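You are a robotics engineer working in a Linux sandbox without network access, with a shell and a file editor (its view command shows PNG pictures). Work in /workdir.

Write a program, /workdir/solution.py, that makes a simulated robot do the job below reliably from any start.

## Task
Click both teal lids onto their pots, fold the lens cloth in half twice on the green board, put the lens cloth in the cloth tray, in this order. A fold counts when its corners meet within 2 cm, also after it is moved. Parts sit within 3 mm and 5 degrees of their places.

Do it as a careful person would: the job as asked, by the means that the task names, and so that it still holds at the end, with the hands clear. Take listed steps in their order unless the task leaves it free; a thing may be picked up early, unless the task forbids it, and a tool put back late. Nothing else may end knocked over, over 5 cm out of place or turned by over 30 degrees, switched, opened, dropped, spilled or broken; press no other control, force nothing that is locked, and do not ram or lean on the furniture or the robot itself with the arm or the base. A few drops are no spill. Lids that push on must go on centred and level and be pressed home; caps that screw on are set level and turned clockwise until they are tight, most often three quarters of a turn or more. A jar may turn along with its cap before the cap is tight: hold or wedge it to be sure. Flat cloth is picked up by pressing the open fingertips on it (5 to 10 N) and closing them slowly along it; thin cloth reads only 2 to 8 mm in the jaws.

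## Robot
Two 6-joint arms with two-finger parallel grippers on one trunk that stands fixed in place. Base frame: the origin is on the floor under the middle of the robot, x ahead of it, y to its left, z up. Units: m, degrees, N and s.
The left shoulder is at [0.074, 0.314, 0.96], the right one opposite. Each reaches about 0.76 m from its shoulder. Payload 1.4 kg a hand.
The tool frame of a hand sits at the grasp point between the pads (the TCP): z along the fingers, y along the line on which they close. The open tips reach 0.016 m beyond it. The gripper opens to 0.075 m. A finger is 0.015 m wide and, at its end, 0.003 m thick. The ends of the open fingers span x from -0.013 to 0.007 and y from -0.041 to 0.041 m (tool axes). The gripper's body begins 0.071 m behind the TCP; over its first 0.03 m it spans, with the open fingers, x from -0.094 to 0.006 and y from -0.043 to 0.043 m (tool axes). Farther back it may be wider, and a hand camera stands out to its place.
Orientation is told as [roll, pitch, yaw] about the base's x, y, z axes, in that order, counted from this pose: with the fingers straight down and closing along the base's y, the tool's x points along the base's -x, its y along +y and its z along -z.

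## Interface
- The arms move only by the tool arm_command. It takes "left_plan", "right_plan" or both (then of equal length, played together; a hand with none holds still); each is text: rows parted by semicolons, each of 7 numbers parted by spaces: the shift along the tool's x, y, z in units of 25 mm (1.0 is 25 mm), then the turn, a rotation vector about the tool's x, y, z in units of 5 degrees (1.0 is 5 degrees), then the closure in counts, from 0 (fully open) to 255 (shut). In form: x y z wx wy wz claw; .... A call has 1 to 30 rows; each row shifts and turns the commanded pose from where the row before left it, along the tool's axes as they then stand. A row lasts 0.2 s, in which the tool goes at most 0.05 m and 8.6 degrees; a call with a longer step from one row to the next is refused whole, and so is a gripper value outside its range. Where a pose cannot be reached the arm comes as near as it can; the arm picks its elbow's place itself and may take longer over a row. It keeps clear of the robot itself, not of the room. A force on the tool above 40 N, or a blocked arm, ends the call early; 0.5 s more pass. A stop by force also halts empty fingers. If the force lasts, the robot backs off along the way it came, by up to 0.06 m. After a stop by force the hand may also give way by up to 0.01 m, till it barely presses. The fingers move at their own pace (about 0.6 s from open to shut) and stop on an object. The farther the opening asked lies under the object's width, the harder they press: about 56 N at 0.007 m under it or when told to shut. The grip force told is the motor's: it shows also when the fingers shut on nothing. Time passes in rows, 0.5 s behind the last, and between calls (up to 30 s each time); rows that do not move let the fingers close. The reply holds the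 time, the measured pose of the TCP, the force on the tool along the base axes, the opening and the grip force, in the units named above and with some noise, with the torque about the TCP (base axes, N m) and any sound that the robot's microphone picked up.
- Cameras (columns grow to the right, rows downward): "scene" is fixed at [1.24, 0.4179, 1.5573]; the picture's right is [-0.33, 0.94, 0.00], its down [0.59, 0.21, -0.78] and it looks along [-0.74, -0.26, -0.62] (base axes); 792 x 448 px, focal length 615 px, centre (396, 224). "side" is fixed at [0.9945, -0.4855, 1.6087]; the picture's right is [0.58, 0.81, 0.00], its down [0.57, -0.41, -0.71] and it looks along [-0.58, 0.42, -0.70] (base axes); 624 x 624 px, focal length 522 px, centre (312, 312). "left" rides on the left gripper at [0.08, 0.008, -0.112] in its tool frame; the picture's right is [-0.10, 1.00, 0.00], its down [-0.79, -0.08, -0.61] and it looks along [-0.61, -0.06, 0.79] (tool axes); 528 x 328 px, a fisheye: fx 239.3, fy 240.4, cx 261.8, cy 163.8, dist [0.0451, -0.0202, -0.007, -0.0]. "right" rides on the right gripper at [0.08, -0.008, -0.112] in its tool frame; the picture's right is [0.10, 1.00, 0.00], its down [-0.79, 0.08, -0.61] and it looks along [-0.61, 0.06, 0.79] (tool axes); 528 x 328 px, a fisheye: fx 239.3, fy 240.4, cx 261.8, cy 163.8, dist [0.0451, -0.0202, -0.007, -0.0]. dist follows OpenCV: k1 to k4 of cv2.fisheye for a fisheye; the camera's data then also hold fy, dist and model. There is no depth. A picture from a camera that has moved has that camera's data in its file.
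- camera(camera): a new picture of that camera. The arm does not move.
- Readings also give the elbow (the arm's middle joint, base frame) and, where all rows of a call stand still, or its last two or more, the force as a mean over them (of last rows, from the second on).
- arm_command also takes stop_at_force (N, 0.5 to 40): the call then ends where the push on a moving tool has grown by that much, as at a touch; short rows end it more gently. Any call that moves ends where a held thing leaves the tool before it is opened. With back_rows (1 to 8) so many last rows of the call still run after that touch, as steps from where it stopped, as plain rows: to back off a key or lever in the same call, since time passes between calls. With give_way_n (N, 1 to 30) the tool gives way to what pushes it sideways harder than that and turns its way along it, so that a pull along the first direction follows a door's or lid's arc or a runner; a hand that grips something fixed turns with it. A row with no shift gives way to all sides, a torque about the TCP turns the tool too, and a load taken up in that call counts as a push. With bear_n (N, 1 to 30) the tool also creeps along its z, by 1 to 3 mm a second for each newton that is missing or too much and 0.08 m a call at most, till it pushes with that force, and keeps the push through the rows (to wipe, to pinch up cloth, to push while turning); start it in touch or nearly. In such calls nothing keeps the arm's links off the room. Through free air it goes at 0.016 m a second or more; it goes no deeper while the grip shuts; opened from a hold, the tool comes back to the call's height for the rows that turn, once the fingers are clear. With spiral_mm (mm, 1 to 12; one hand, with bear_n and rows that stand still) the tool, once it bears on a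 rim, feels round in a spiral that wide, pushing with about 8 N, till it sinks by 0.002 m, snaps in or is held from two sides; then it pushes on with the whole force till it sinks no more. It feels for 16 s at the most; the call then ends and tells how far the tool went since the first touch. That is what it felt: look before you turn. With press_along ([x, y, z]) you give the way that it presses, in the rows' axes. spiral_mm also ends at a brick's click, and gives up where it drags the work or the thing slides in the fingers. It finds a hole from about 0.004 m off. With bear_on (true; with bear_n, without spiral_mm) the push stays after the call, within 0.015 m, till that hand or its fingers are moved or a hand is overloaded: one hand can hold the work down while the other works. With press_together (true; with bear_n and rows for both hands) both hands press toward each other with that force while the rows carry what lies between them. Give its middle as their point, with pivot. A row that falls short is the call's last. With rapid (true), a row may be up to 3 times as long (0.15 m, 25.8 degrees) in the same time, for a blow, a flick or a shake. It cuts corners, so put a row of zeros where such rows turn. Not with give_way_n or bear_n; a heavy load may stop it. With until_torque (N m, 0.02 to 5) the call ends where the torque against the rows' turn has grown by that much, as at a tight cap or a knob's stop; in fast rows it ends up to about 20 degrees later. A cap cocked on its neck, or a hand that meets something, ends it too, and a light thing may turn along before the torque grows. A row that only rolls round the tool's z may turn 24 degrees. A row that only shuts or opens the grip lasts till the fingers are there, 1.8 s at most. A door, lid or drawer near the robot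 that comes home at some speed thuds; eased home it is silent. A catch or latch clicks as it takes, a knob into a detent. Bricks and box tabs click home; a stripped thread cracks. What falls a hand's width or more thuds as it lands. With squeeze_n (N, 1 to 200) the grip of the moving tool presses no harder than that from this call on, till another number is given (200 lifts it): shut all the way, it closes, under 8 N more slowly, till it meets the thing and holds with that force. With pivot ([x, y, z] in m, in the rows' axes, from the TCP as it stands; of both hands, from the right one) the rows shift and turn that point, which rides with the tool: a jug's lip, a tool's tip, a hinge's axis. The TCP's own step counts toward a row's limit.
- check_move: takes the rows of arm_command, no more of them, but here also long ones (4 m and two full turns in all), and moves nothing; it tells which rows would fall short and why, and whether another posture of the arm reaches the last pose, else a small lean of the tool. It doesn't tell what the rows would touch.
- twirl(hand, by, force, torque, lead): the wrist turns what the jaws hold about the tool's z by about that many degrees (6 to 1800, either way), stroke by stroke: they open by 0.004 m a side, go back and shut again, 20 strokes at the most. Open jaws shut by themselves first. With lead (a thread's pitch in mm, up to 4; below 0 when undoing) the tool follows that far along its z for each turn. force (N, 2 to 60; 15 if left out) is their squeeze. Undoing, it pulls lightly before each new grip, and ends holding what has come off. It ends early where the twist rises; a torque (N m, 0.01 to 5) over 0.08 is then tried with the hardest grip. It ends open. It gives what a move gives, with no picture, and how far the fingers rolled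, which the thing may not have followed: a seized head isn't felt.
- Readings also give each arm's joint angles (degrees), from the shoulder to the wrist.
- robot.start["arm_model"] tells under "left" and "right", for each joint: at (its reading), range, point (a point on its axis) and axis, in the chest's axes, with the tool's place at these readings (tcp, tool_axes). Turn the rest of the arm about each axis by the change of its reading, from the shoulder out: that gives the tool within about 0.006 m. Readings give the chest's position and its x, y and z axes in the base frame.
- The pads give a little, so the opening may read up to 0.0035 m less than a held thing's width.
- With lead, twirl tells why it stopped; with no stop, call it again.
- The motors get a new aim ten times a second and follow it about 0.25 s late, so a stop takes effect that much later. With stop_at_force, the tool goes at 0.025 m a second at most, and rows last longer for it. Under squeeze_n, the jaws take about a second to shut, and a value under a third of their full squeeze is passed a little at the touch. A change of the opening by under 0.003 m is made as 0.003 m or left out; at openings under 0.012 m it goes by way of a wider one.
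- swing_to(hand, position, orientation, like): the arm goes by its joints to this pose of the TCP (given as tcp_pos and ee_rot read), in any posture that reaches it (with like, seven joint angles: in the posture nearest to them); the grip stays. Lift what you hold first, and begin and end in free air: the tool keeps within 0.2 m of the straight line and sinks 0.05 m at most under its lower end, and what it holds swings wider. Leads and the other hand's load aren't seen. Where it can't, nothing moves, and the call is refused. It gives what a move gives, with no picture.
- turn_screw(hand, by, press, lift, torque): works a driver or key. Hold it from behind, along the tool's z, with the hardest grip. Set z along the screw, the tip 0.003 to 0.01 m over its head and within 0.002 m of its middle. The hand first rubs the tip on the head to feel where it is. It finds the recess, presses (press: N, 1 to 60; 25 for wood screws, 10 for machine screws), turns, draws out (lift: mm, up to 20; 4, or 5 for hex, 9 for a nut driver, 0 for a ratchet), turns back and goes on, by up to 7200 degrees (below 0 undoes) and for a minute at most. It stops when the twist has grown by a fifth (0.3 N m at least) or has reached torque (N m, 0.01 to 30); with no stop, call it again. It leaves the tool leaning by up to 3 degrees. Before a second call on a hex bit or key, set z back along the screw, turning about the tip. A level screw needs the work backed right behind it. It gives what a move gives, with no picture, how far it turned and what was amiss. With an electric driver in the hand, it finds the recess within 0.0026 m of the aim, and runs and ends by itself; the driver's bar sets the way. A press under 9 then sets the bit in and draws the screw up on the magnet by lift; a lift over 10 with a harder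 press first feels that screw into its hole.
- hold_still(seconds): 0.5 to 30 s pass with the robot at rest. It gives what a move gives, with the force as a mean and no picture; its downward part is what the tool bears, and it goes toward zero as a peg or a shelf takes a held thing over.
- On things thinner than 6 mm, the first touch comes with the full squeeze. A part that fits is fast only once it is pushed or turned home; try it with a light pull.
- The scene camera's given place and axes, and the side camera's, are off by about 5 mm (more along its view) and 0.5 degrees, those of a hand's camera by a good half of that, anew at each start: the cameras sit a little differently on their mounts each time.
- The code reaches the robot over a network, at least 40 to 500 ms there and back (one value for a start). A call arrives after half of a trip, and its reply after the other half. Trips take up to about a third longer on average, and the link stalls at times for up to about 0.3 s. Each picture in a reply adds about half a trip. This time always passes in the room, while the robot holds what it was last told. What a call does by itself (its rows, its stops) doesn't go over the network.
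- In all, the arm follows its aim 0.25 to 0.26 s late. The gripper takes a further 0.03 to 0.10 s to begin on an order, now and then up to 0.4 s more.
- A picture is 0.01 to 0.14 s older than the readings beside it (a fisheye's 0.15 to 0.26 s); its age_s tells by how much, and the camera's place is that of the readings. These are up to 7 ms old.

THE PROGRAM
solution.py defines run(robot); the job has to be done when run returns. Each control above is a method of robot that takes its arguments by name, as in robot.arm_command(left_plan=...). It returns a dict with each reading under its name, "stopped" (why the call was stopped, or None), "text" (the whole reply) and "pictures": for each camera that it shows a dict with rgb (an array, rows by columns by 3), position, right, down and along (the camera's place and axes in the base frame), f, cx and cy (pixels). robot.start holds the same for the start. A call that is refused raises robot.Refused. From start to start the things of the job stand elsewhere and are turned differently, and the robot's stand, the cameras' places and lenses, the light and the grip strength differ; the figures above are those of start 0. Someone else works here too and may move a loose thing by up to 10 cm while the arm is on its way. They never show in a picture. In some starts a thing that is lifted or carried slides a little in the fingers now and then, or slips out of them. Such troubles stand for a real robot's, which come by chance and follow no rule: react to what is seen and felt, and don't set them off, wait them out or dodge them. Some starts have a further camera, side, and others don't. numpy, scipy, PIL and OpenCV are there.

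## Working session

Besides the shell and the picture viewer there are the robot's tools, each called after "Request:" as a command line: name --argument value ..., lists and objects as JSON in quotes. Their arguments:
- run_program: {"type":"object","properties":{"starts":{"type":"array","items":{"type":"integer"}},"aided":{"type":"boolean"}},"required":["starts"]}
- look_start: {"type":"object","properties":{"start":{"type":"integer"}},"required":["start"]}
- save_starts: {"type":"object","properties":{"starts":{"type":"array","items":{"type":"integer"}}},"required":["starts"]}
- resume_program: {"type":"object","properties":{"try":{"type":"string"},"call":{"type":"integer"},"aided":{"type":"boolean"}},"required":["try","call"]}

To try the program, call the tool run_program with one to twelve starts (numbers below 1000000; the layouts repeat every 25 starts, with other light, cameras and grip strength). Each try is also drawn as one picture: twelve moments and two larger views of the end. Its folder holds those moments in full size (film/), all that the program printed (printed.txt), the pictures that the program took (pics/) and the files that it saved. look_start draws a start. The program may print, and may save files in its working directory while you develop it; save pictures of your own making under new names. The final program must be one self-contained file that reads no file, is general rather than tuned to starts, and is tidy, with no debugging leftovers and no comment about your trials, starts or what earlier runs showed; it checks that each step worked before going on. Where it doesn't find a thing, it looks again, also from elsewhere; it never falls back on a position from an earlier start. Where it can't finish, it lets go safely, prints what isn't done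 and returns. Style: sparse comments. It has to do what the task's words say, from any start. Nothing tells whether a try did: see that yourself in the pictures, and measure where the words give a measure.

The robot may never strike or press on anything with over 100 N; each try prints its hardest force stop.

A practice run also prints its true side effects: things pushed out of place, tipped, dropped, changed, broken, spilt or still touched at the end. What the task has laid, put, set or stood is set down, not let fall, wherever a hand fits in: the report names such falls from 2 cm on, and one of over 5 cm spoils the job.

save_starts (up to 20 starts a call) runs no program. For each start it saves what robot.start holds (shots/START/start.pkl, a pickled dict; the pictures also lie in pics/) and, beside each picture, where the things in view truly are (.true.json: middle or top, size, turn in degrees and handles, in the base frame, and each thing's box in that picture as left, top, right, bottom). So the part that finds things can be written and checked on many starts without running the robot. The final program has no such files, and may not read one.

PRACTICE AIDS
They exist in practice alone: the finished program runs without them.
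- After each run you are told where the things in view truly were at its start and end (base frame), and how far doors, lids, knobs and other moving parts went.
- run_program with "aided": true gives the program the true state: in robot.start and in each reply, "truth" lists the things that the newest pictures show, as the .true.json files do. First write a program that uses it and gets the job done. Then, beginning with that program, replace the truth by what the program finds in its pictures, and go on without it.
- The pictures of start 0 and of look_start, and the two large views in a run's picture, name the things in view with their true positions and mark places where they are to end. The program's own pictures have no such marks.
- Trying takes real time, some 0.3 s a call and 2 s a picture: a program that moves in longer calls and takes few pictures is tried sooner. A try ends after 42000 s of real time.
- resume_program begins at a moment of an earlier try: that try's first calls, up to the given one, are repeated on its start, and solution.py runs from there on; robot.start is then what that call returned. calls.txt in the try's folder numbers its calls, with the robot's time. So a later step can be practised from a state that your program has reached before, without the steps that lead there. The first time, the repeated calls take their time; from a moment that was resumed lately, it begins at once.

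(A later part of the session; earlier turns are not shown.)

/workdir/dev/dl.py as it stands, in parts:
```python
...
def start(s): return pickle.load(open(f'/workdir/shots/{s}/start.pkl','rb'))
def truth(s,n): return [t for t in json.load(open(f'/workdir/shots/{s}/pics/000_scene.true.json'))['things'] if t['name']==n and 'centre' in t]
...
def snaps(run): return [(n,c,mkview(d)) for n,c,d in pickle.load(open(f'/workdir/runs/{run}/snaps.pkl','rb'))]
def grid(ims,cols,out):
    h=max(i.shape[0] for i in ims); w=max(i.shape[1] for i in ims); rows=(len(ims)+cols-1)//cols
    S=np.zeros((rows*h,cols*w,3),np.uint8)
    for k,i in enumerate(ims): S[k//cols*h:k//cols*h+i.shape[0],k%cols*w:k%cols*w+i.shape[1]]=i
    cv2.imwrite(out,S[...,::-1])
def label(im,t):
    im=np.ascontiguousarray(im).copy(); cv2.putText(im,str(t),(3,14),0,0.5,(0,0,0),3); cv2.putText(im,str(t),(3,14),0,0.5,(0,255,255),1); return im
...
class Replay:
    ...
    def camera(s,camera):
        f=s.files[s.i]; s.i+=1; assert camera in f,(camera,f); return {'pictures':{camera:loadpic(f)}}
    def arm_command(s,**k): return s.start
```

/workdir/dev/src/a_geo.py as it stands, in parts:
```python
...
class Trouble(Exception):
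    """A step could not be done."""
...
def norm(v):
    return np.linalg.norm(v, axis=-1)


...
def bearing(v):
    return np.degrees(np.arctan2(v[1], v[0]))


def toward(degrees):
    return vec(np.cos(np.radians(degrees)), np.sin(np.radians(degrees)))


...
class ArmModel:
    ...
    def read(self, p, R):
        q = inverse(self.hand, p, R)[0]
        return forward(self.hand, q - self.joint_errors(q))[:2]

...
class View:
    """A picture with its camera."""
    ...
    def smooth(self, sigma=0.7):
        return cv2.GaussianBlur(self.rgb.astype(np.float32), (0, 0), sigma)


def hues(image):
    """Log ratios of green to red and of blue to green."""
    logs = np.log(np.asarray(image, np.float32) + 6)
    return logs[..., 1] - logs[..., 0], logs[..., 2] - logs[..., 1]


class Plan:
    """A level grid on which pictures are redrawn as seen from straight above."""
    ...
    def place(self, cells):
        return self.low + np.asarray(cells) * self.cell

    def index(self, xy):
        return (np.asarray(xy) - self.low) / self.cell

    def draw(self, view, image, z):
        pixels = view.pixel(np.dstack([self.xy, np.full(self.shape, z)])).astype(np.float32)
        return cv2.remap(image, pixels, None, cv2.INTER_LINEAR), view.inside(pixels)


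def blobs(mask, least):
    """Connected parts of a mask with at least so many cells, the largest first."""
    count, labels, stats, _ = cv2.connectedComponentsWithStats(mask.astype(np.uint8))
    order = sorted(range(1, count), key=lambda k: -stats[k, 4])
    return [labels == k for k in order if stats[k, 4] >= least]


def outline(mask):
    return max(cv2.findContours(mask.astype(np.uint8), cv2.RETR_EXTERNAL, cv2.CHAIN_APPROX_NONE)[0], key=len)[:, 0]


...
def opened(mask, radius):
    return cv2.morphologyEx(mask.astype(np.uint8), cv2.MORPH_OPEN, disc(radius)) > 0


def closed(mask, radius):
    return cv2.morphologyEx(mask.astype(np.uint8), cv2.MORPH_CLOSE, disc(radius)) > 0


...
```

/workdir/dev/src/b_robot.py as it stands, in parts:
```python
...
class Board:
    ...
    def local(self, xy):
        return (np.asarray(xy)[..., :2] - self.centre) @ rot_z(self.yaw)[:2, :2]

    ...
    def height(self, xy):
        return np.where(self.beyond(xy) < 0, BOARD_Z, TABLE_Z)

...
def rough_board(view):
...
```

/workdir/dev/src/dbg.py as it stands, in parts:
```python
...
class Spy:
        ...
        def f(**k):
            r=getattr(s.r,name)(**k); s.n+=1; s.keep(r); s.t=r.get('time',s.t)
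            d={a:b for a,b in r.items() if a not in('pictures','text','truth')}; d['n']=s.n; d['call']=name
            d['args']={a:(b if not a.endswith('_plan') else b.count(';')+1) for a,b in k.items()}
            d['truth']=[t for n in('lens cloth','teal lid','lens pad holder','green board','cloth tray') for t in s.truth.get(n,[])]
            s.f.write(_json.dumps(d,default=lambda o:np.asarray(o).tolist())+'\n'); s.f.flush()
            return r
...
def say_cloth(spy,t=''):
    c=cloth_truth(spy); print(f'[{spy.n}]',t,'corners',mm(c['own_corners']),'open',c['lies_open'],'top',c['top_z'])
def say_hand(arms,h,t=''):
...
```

Request:
run_program --starts '[4,15]' --aided true

```text
start 4: the program ran to its end; ended at 114 s after 88 calls; force stops 0; side effects: none; picture: runs/015_start4/film.png
truly, at the start (base frame, m): lens pad holder middle [0.509, 0.213, 0.774], turned 112.0 degrees; teal lid middle [0.382, 0.276, 0.756], turned -100.0 degrees; teal lid middle [0.393, 0.153, 0.756], turned -74.0 degrees; lens cloth middle [0.418, -0.41, 0.772], its own corners [[0.516, -0.393, 0.751], [0.463, -0.47, 0.752], [0.437, -0.455, 0.792], [0.312, -0.302, 0.751]], 30% lying open; green board top [0.468, -0.102, 0.762], turned -84.0 degrees; cloth tray top [0.385, 0.45, 0.754], turned -92.0 degrees; cloth tray middle [0.385, 0.45, 0.76], turned -92.0 degrees; green board middle [0.468, -0.102, 0.756], turned -84.0 degrees; memory chip middle [0.604, 0.594, 0.757], turned -90.0 degrees; microchip middle [0.604, 0.646, 0.757], turned -90.0 degrees
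truly, at the end (base frame, m): lens pad holder middle [0.508, 0.213, 0.774], turned 112.0 degrees; teal lid middle [0.493, 0.25, 0.797], turned -103.0 degrees; teal lid middle [0.523, 0.176, 0.797], turned -66.0 degrees; lens cloth middle [0.418, -0.41, 0.772], its own corners [[0.516, -0.393, 0.751], [0.463, -0.47, 0.752], [0.437, -0.455, 0.792], [0.312, -0.302, 0.751]], 30% lying open; green board top [0.468, -0.102, 0.762], turned -84.0 degrees; cloth tray top [0.385, 0.45, 0.754], turned -92.0 degrees; cloth tray middle [0.385, 0.45, 0.76], turned -92.0 degrees; antistatic bag middle [0.33, -0.66, 0.761], turned -100.0 degrees; relay middle [0.599, -0.396, 0.765], turned -82.0 degrees; antistatic bag middle [0.5, -0.635, 0.77], turned -78.0 degrees; terminal block middle [0.607, -0.438, 0.76], turned -82.0 degrees; capacitor middle [0.614, -0.479, 0.77], turned -82.0 degrees; open parts tray middle [0.625, -0.435, 0.767], turned -82.0 degrees; green board middle [0.468, -0.102, 0.756], turned -84.0 degrees; relay middle [0.635, -0.391, 0.765], turned -82.0 degrees; terminal block middle [0.639, -0.433, 0.76], turned -82.0 degrees
cal True 29
   close_up True [397, 146, 763] 0.93
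   close_up True [398, 145, 762] 0.95
[37] at lid left tip [401, 144, 756] F [-1.4, 0.6, 5.9] w 0.068 0.0 
   off [0, 0, 2]
   in hand [-2, 0, 10] [-4, 0, 11] [-0.1 -1.   0. ] 0.8 1
   close_up False [531, 167, 791] 1.0
[47] set left tip [529, 168, 804] F [-0.5, -0.3, 6.0] w 0.0507 34.1 
   gap 6 [1, -1, 6] [([382, 276, 756], 0), ([523, 179, 804], 0)]
   in hand [-4, 0, 11] [-2, 1, 8] [-0.2  2.8 -0. ] 0.75 1
   close_up False [532, 165, 791] 1.0
[56] set left tip [531, 165, 798] F [-0.2, 0.3, 5.5] w 0.0507 34.0 
   gap 2 [1, -1, 2] [([382, 276, 756], 0), ([524, 176, 798], 2)]
[57] press 12  left tip [531, 165, 796] F [-2.86, 0.9, 12.63] w 0.0507 34.7 
[58] press 19 snap left tip [530, 165, 794] F [-2.84, 0.86, 19.06] w 0.0507 34.1 
   close_up True [527, 167, 803] 0.87
   close_up True [388, 271, 762] 0.9
   close_up True [390, 270, 761] 0.91
[70] at lid left tip [394, 269, 756] F [0.2, 0.2, 0.6] w 0.0677 0.0 
   off [1, -1, 2]
   in hand [0, 0, 9] [-2, 0, 10] [ 0.4 -0.5  0. ] 0.85 1
   close_up False [502, 241, 792] 1.0
[80] set left tip [503, 241, 797] F [-0.9, -0.3, 3.9] w 0.0507 34.4 
   gap 0 [2, 0, 0] [([493, 250, 798], 0), ([523, 176, 797], 0)]
[81] press 12  left tip [504, 241, 797] F [-2.03, 0.12, 10.59] w 0.0507 34.9 
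[82] press 19 snap left tip [503, 241, 795] F [-2.45, 0.07, 19.34] w 0.0507 34.6 
   close_up True [498, 242, 803] 0.85

start 15: the program ran to its end; ended at 127 s after 89 calls; force stops 0; side effects: none; picture: runs/015_start15/film.png
truly, at the start (base frame, m): lens pad holder middle [0.625, 0.175, 0.774], turned -124.0 degrees; teal lid middle [0.493, 0.21, 0.756], turned -78.0 degrees; teal lid middle [0.496, 0.124, 0.756], turned -116.0 degrees; lens cloth middle [0.484, -0.417, 0.768], its own corners [[0.585, -0.372, 0.754], [0.545, -0.48, 0.751], [0.49, -0.46, 0.78], [0.359, -0.347, 0.751]], 31% lying open; green board top [0.561, -0.125, 0.762], turned -90.0 degrees; cloth tray top [0.52, 0.414, 0.754], turned -92.0 degrees; cloth tray middle [0.52, 0.414, 0.76], turned -92.0 degrees; green board middle [0.561, -0.125, 0.756], turned -90.0 degrees
truly, at the end (base frame, m): lens pad holder middle [0.623, 0.176, 0.774], turned -124.0 degrees; teal lid middle [0.646, 0.209, 0.797], turned -77.0 degrees; teal lid middle [0.601, 0.143, 0.797], turned -111.0 degrees; lens cloth middle [0.484, -0.417, 0.768], its own corners [[0.585, -0.372, 0.754], [0.545, -0.48, 0.751], [0.49, -0.46, 0.78], [0.359, -0.347, 0.751]], 31% lying open; green board top [0.561, -0.125, 0.762], turned -90.0 degrees; cloth tray top [0.52, 0.414, 0.754], turned -92.0 degrees; cloth tray middle [0.52, 0.414, 0.76], turned -92.0 degrees; antistatic bag middle [0.43, -0.71, 0.761], turned -100.0 degrees
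cal True 29
   close_up True [496, 209, 762] 0.9
   close_up True [498, 209, 762] 0.81
[37] at lid left tip [502, 208, 759] F [-1.9, 0.6, 3.7] w 0.0679 0.1 
   off [0, 0, 3]
   in hand [0, 0, 11] [-2, 1, 12] [-0.2 -1.4 -0. ] 0.85 1
   close_up False [652, 209, 796] 0.98
[47] set left tip [654, 208, 800] F [1.5, -1.0, 5.2] w 0.0508 34.7 
   gap 0 [2, 0, 0] [([646, 209, 798], 1), ([496, 124, 756], 0)]
[48] press 12  left tip [654, 209, 798] F [-2.47, -0.3, 11.13] w 0.0508 34.7 
[49] press 19  left tip [654, 209, 796] F [-1.75, -0.75, 18.63] w 0.0508 34.3 
   close_up True [649, 210, 804] 0.87
[56] press 19 snap left tip [648, 211, 807] F [-2.83, 0.33, 18.19] w 0.0218 0.0 
   close_up True [499, 124, 762] 0.96
   close_up True [500, 122, 763] 0.87
[66] at lid left tip [504, 120, 760] F [-0.5, 0.1, 2.6] w 0.0683 0.0 
   off [1, 0, 3]
   in hand [0, 0, 10] [-3, 1, 13] [-0.6 -2.  -0. ] 0.87 1
   close_up False [607, 143, 795] 1.0
[76] set left tip [607, 142, 800] F [1.0, -0.9, 4.8] w 0.0508 34.9 
   gap 0 [2, 0, 0] [([646, 209, 797], 0), ([601, 143, 798], 1)]
[77] press 12  left tip [607, 142, 798] F [-1.54, 0.57, 11.45] w 0.0508 35.4 
[78] press 19  left tip [607, 142, 796] F [-2.46, 0.81, 17.81] w 0.0508 34.5 
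   close_up True [603, 144, 804] 0.89
[85] press 19 snap left tip [602, 144, 808] F [-4.14, 0.6, 19.17] w 0.0218 0.0
```

```bash
cd /workdir/dev; cat > t10.py <<'E'
exec(open('dl.py').read())
ims=[]
for run in('008_start0','008_start2','008_start17'):
    S=snaps(run); L=[json.loads(l) for l in open(f'../runs/{run}/log.jsonl')]; c=[t for t in L[-1]['truth'] if t['name']=='lens cloth'][0]
    m=np.array(c['centre'][:2]); P=Plan(m-.26,m+.26,.001)
    for n,cam,v in S[-3:]:
        im,ok=P.draw(v,v.rgb,.765); im=im*ok[...,None].astype(np.uint8)
        for k,p in enumerate(c['own_corners']): u=tuple(np.round(P.index(p[:2])).astype(int).tolist()); cv2.circle(im,u,4,(255,0,0),1); cv2.putText(im,str(k),u,0,.5,(255,0,0),1)
        ims.append(label(np.rot90(im[::-1],1),f'{run} {cam}'))
grid(ims,3,'s1.png')
E
python3 t10.py
```

```text
(no output)
```

View /workdir/dev/s1.png

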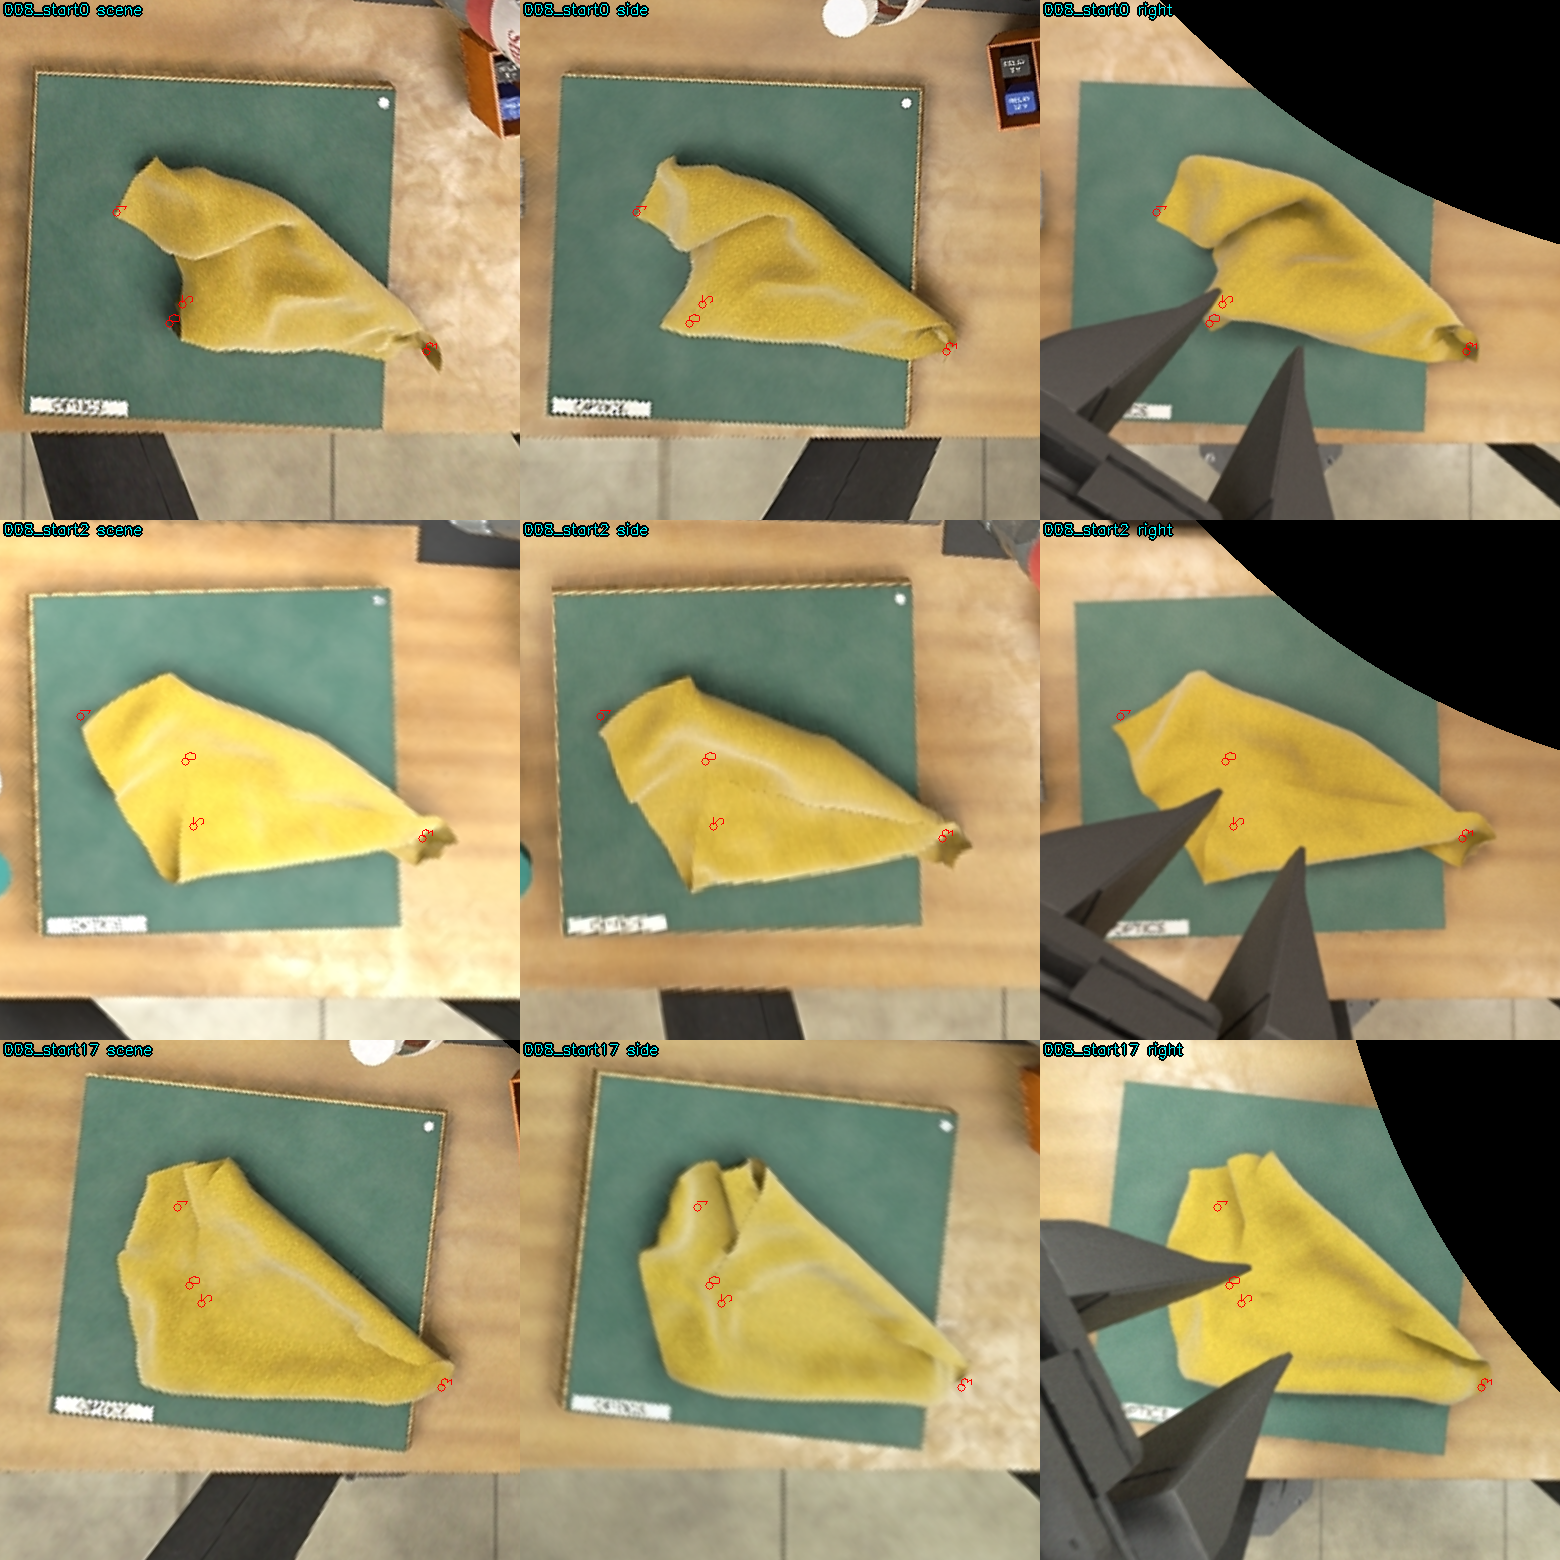

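```bash
cd /workdir/dev; cat > t11.py <<'E'
exec(open('dl.py').read())
ims=[]
for s in range(24):
    c=truth(s,'lens cloth')[0]; m=np.array(c['centre'][:2]); P=Plan(m-.16,m+.16,.001); v=View(start(s)['pictures']['side'])
    im,ok=P.draw(v,v.rgb,.755); im=np.ascontiguousarray(im[::-1,::-1].transpose(1,0,2))
    for k,p in enumerate(c['own_corners']): i=P.index(p[:2]); u=(int(im.shape[1]-1-i[1]),int(im.shape[0]-1-i[0])); cv2.circle(im,u,4,(255,0,0),1); cv2.putText(im,str(k),u,0,.5,(255,0,0),1)
    ims.append(label(im,s))
grid(ims,6,'s1.png')
E
python3 t11.py
```

```text
(no output)
```

View /workdir/dev/s1.png

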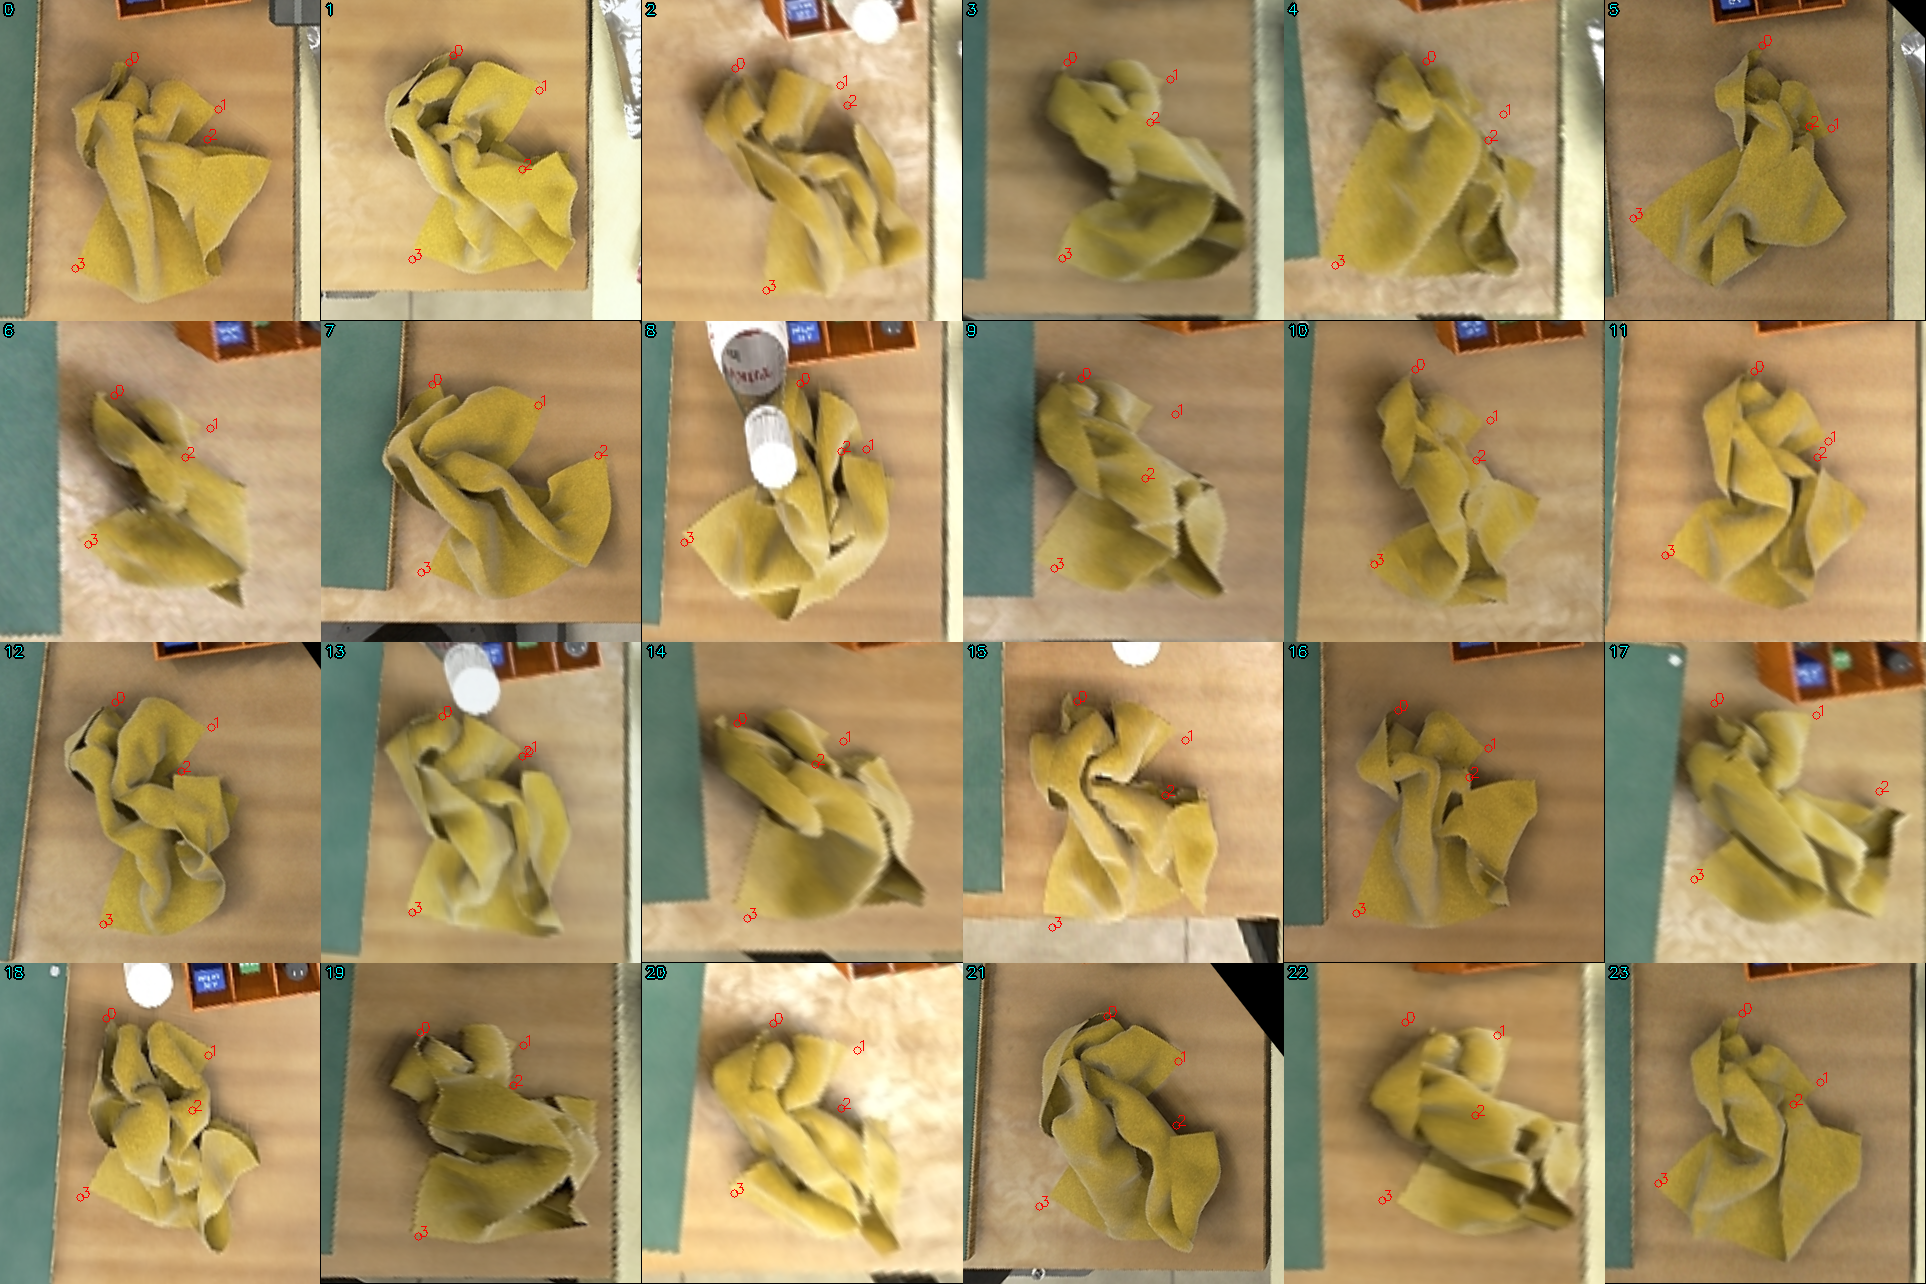

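```bash
cd /workdir/dev; cat > src/d_see.py <<'E'


# ---------------------------------------------------------------- seeing the cloth

TOP = Plan((0.2, -0.76), (0.86, 0.76), 0.002)


def cloth_map(view, board):
    """Cells of TOP that a picture shows as cloth, and those that it shows as bare board or wood."""
    beyond = board.beyond(TOP.xy)
    image, seen = TOP.draw(view, view.smooth(0.6), board.height(TOP.xy) + 0.002)
    a, b = hues(image)
    warm = seen & (a < -0.04) & (a > -0.4) & (b < -0.12)
    wood = np.median(b[warm & (beyond > 0.01) & (TOP.xy[..., 0] > board.centre[0] - 0.15)].tolist() or [-0.33])
    core = blobs(opened(warm & (b < wood - 0.22), 3), 300)
    yellow = np.median(b[core[0]]) if core else wood - 0.4
    cloth = warm & np.where(beyond < -0.004, b < wood / 2 - 0.1, b < 0.55 * wood + 0.45 * yellow)
    return cloth, seen & ~cloth & ((a > 0.06) | warm | (beyond > 0.01) & (image.sum(-1) > 300))


class Shape:
    """The cloth's outline from above; what any picture shows as bare is left out."""

    def __init__(self, maps):
        cloth, bare = (np.any(parts, 0) for parts in zip(*maps))
        parts = blobs(opened(ndimage.binary_fill_holes(closed(cloth & ~bare, 1)), 1), 0.004 / TOP.cell ** 2)
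        if not parts:
            raise Trouble("the cloth could not be found")
        self.mask = parts[0]
        self.area = self.mask.sum() * TOP.cell ** 2
        self.middle = TOP.xy[self.mask].mean(0)
        points = ndimage.gaussian_filter1d(TOP.place(outline(self.mask)), 1.2, axis=0, mode="wrap")[::-1]
        run = np.r_[0, np.cumsum(norm(np.diff(points, axis=0)))]
        self.rim = np.c_[tuple(np.interp(np.arange(0, run[-1], TOP.cell), run, points[:, k]) for k in (0, 1))]
E
python3 - <<'E'
s=open('/workdir/dev/src/a_geo.py').read()
s=s.replace("np.dstack([self.xy, np.full(self.shape, z)])","np.dstack([self.xy, np.zeros(self.shape) + z])")
open('/workdir/dev/src/a_geo.py','w').write(s)
E
cat >> dl.py <<'E'
def topimg(v,m,half,z=.757,cell=.001):
    P=Plan(np.asarray(m)-half,np.asarray(m)+half,cell); im,ok=P.draw(v,v.rgb,z); im=np.ascontiguousarray((im*ok[...,None].astype(np.uint8))[::-1,::-1].transpose(1,0,2))
    def px(p): i=P.index(np.asarray(p)[...,:2]); return np.round(np.stack([im.shape[1]-1-i[...,1],im.shape[0]-1-i[...,0]],-1)).astype(np.int32)
    return im,px
E
cat > t11.py <<'E'
import os; os.environ['MODS']='a_geo b_robot c_lids d_see'
exec(open('dl.py').read())
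ims=[]
for s in range(0,40):
    c=truth(s,'lens cloth')[0]; m=np.array(c['centre'][:2]); v=View(start(s)['pictures']['scene']); b=rough_board(v)
    im,px=topimg(v,m,.18,cell=.0015); S=Shape([cloth_map(v,b)]); cv2.polylines(im,[px(S.rim)],True,(255,0,0),1)
    ims.append(label(im,s))
grid(ims,8,'s1.png')
E
time python3 t11.py
```

```text
real	0m6.129s
user	0m5.645s
sys	0m0.831s
```

View /workdir/dev/s1.png

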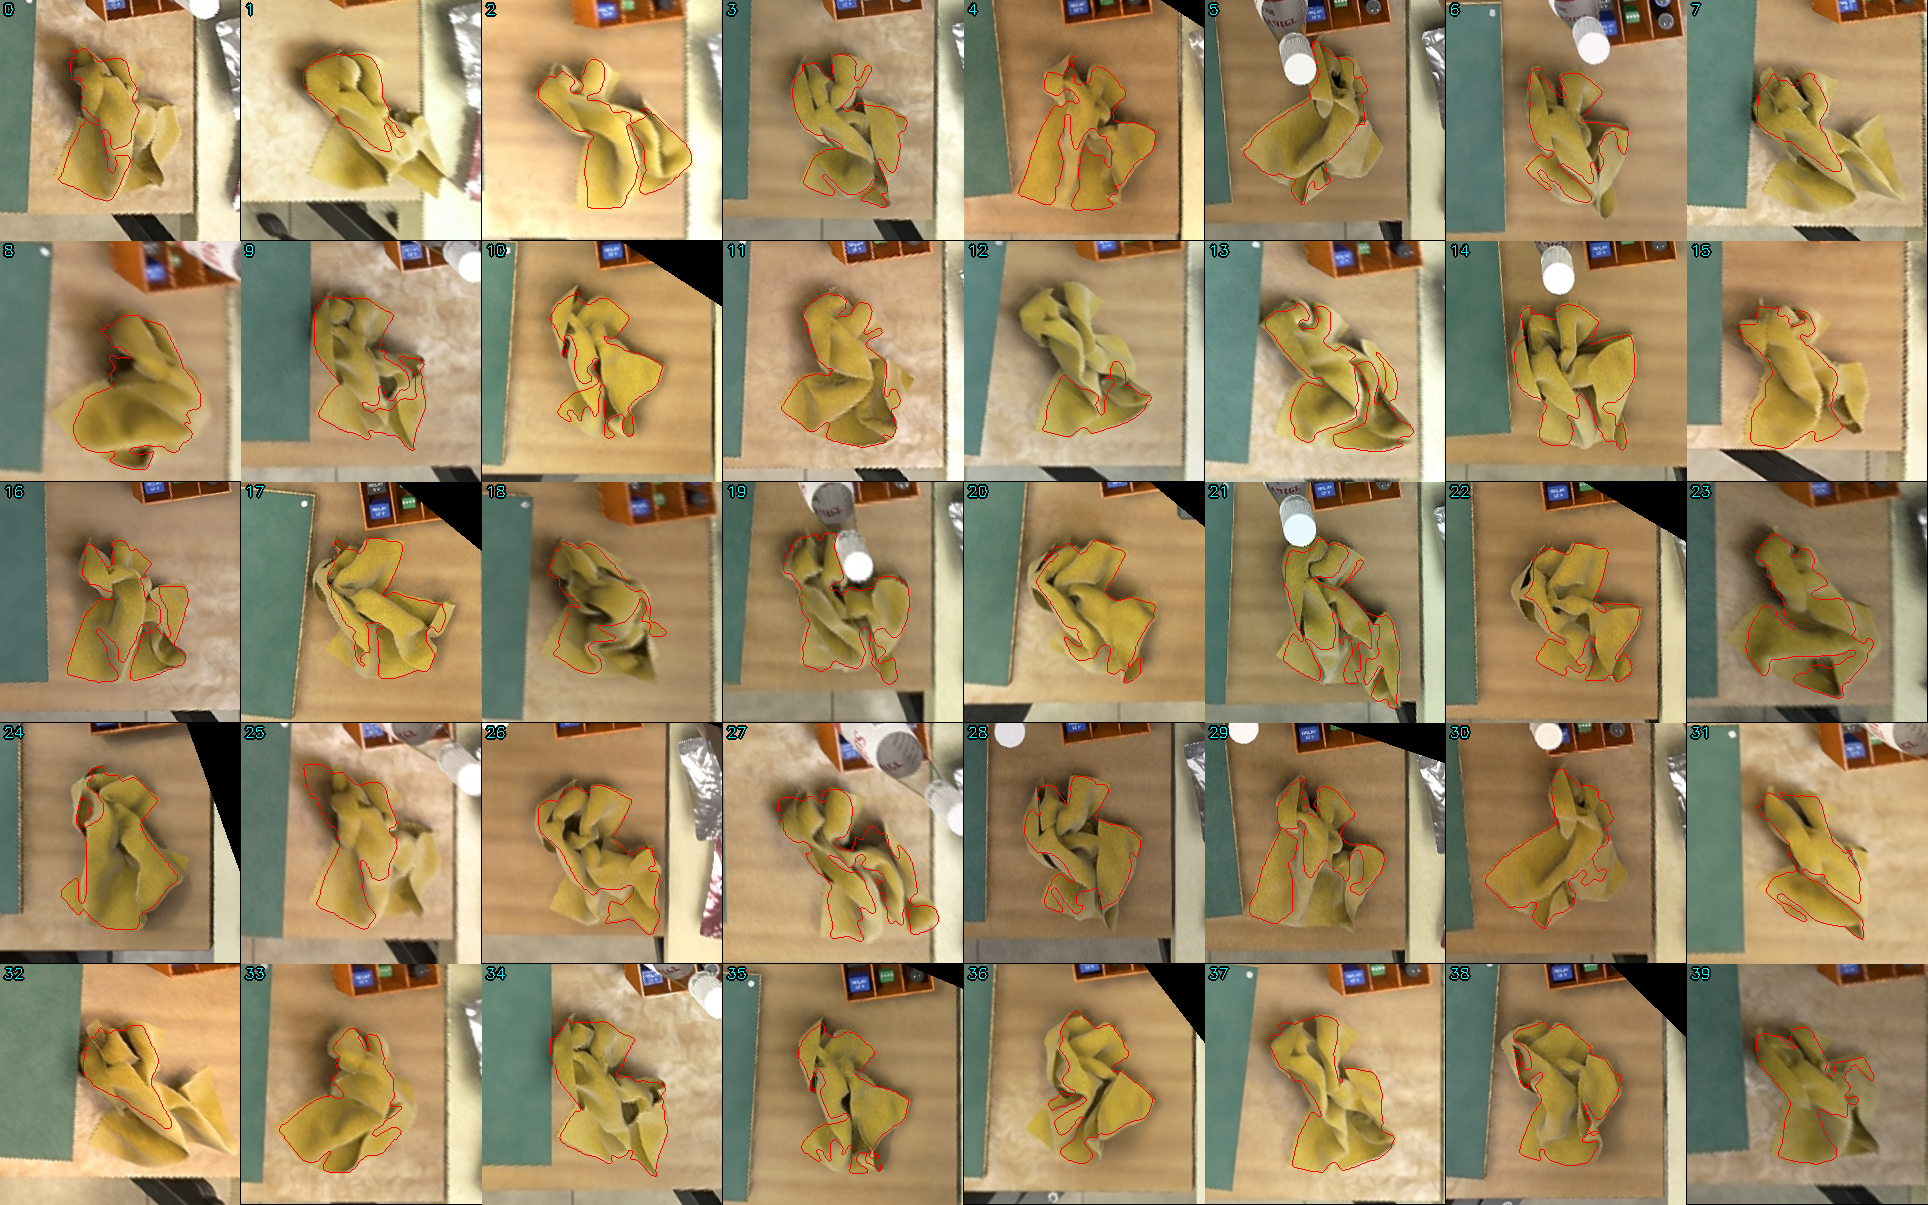

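```bash
cd /workdir/dev; cat > t12.py <<'E'
import os; os.environ['MODS']='a_geo b_robot c_lids d_see'
exec(open('dl.py').read())
ims=[]
for s in (1,2,7,12,21,32,28,8):
    c=truth(s,'lens cloth')[0]; m=np.array(c['centre'][:2]); v=View(start(s)['pictures']['scene']); v.rgb=np.clip(v.smooth(.7),0,255).astype(np.uint8)
    im,px=topimg(v,m,.18,cell=.0015); f=im.astype(float); R,G,B=f.transpose(2,0,1)
    hue=np.degrees(np.arctan2(np.sqrt(3)*(G-B),2*R-G-B)); sat=(R-B)/(R+5)
    ims.append([label(im,s),cv2.applyColorMap(np.clip((hue-20)*255/45,0,255).astype(np.uint8),cv2.COLORMAP_TURBO)[...,::-1],cv2.applyColorMap(np.clip(sat*280,0,255).astype(np.uint8),cv2.COLORMAP_TURBO)[...,::-1]])
grid([i[k] for k in range(3) for i in ims],8,'s1.png')
E
time python3 t12.py
```

```text
real	0m0.877s
user	0m0.955s
sys	0m0.104s
```

View /workdir/dev/s1.png

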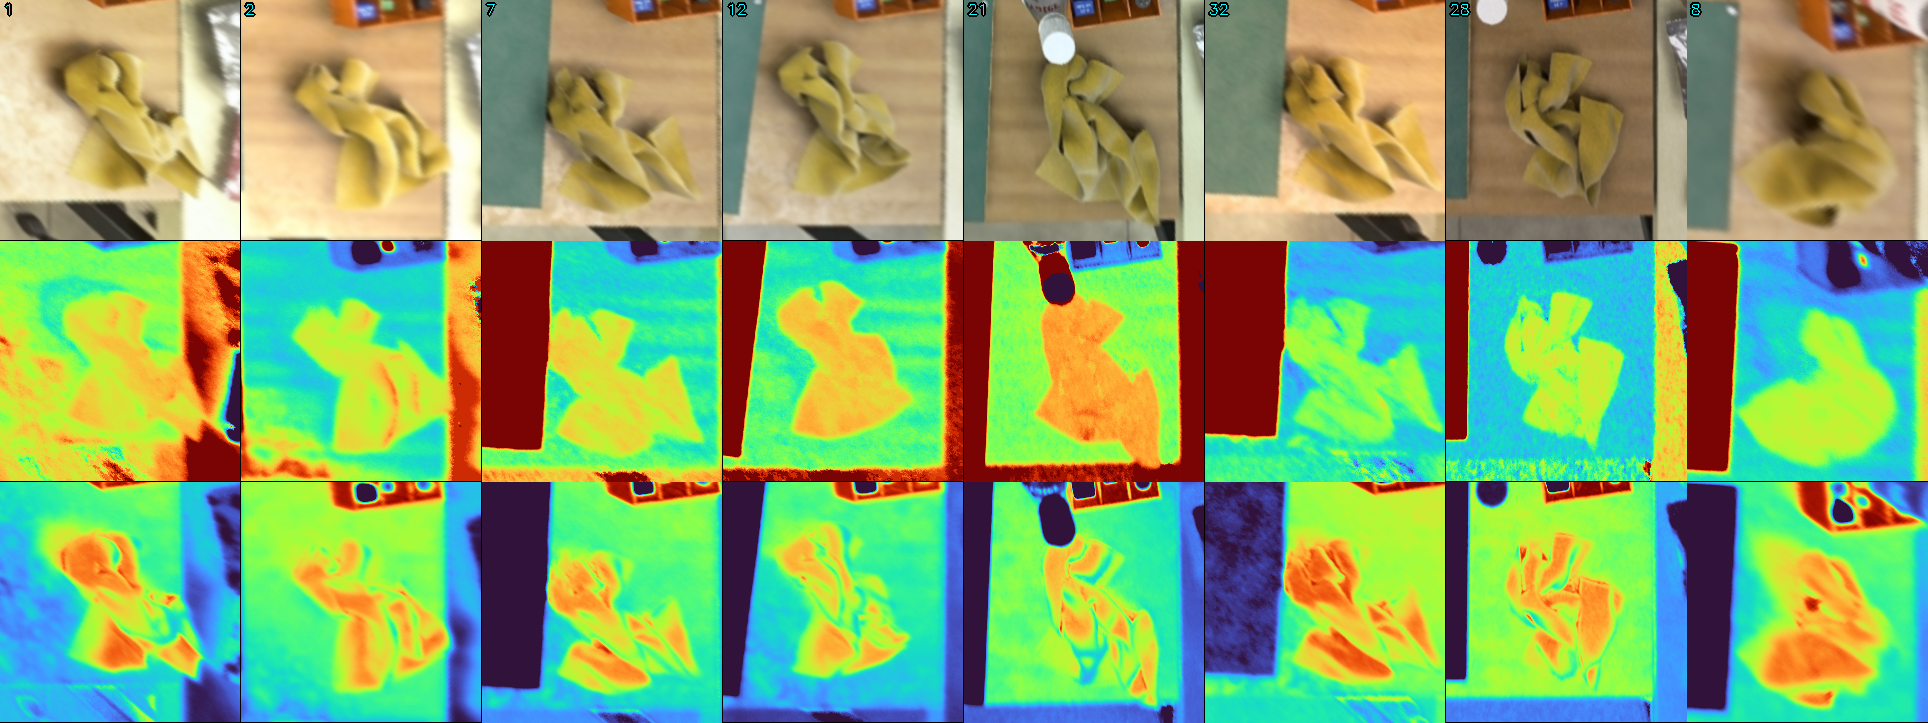

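```bash
cd /workdir/dev; python3 - <<'E'
s=open('src/d_see.py').read()
i=s.index('def cloth_map'); j=s.index('class Shape')
s=s[:i]+'''def cloth_map(view, board):
    """Cells of TOP that a picture shows as cloth, and those that it shows as bare board or wood."""
    beyond = board.beyond(TOP.xy)
    image, seen = TOP.draw(view, view.smooth(0.6), board.height(TOP.xy) + 0.002)
    r, g, b = image.transpose(2, 0, 1)
    tint = np.dstack([r - (g + b) / 2, 0.866 * (g - b)]) / (image.max(-1) + 8)[..., None]
    hue, strength = np.degrees(np.arctan2(tint[..., 1], tint[..., 0])), norm(tint)
    warm = seen & (hue > 20) & (hue < 66) & (strength > 0.2)

    def usual(cells, otherwise):
        return np.median(tint[cells], 0) if cells.sum() > 200 else otherwise

    def off(colour, palest, deepest):
        share = np.clip(tint @ colour / (colour @ colour), palest, deepest)
        return norm(tint - share[..., None] * colour)

    wood = usual(warm & (beyond > 0.01) & (strength < np.quantile(strength[warm], 0.97)) & (
        np.abs(board.local(TOP.xy)[..., 0]) < 0.3), 0.38 * toward(36))
    yellow = usual(opened(warm & (hue > bearing(wood) + 4) & (strength > norm(wood) + 0.1), 2),
                   0.58 * toward(bearing(wood) + 11))
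    from_cloth, from_wood = off(yellow, 0.55, 1.4), off(wood, 0.1, 1.7)
    on_board = (hue > 20) & (hue < 72) & (strength > 0.17)
    cloth = seen & np.where(beyond < -0.005, on_board, (from_cloth < from_wood) & (from_cloth < 0.09))
    green = (hue > 80) & (strength > 0.1) & (beyond < 0.005) & (g > 40)
    return cloth, seen & ~cloth & (green | (from_wood < 0.06) & (r > 60) & (strength > 0.12))


'''+s[j:]
s=s.replace("closed(cloth & ~bare, 1)), 1)","closed(opened(cloth & ~bare, 1), 2)), 2)")
open('src/d_see.py','w').write(s)
E
time python3 t11.py
```

```text
real	0m7.459s
user	0m7.028s
sys	0m0.868s
```

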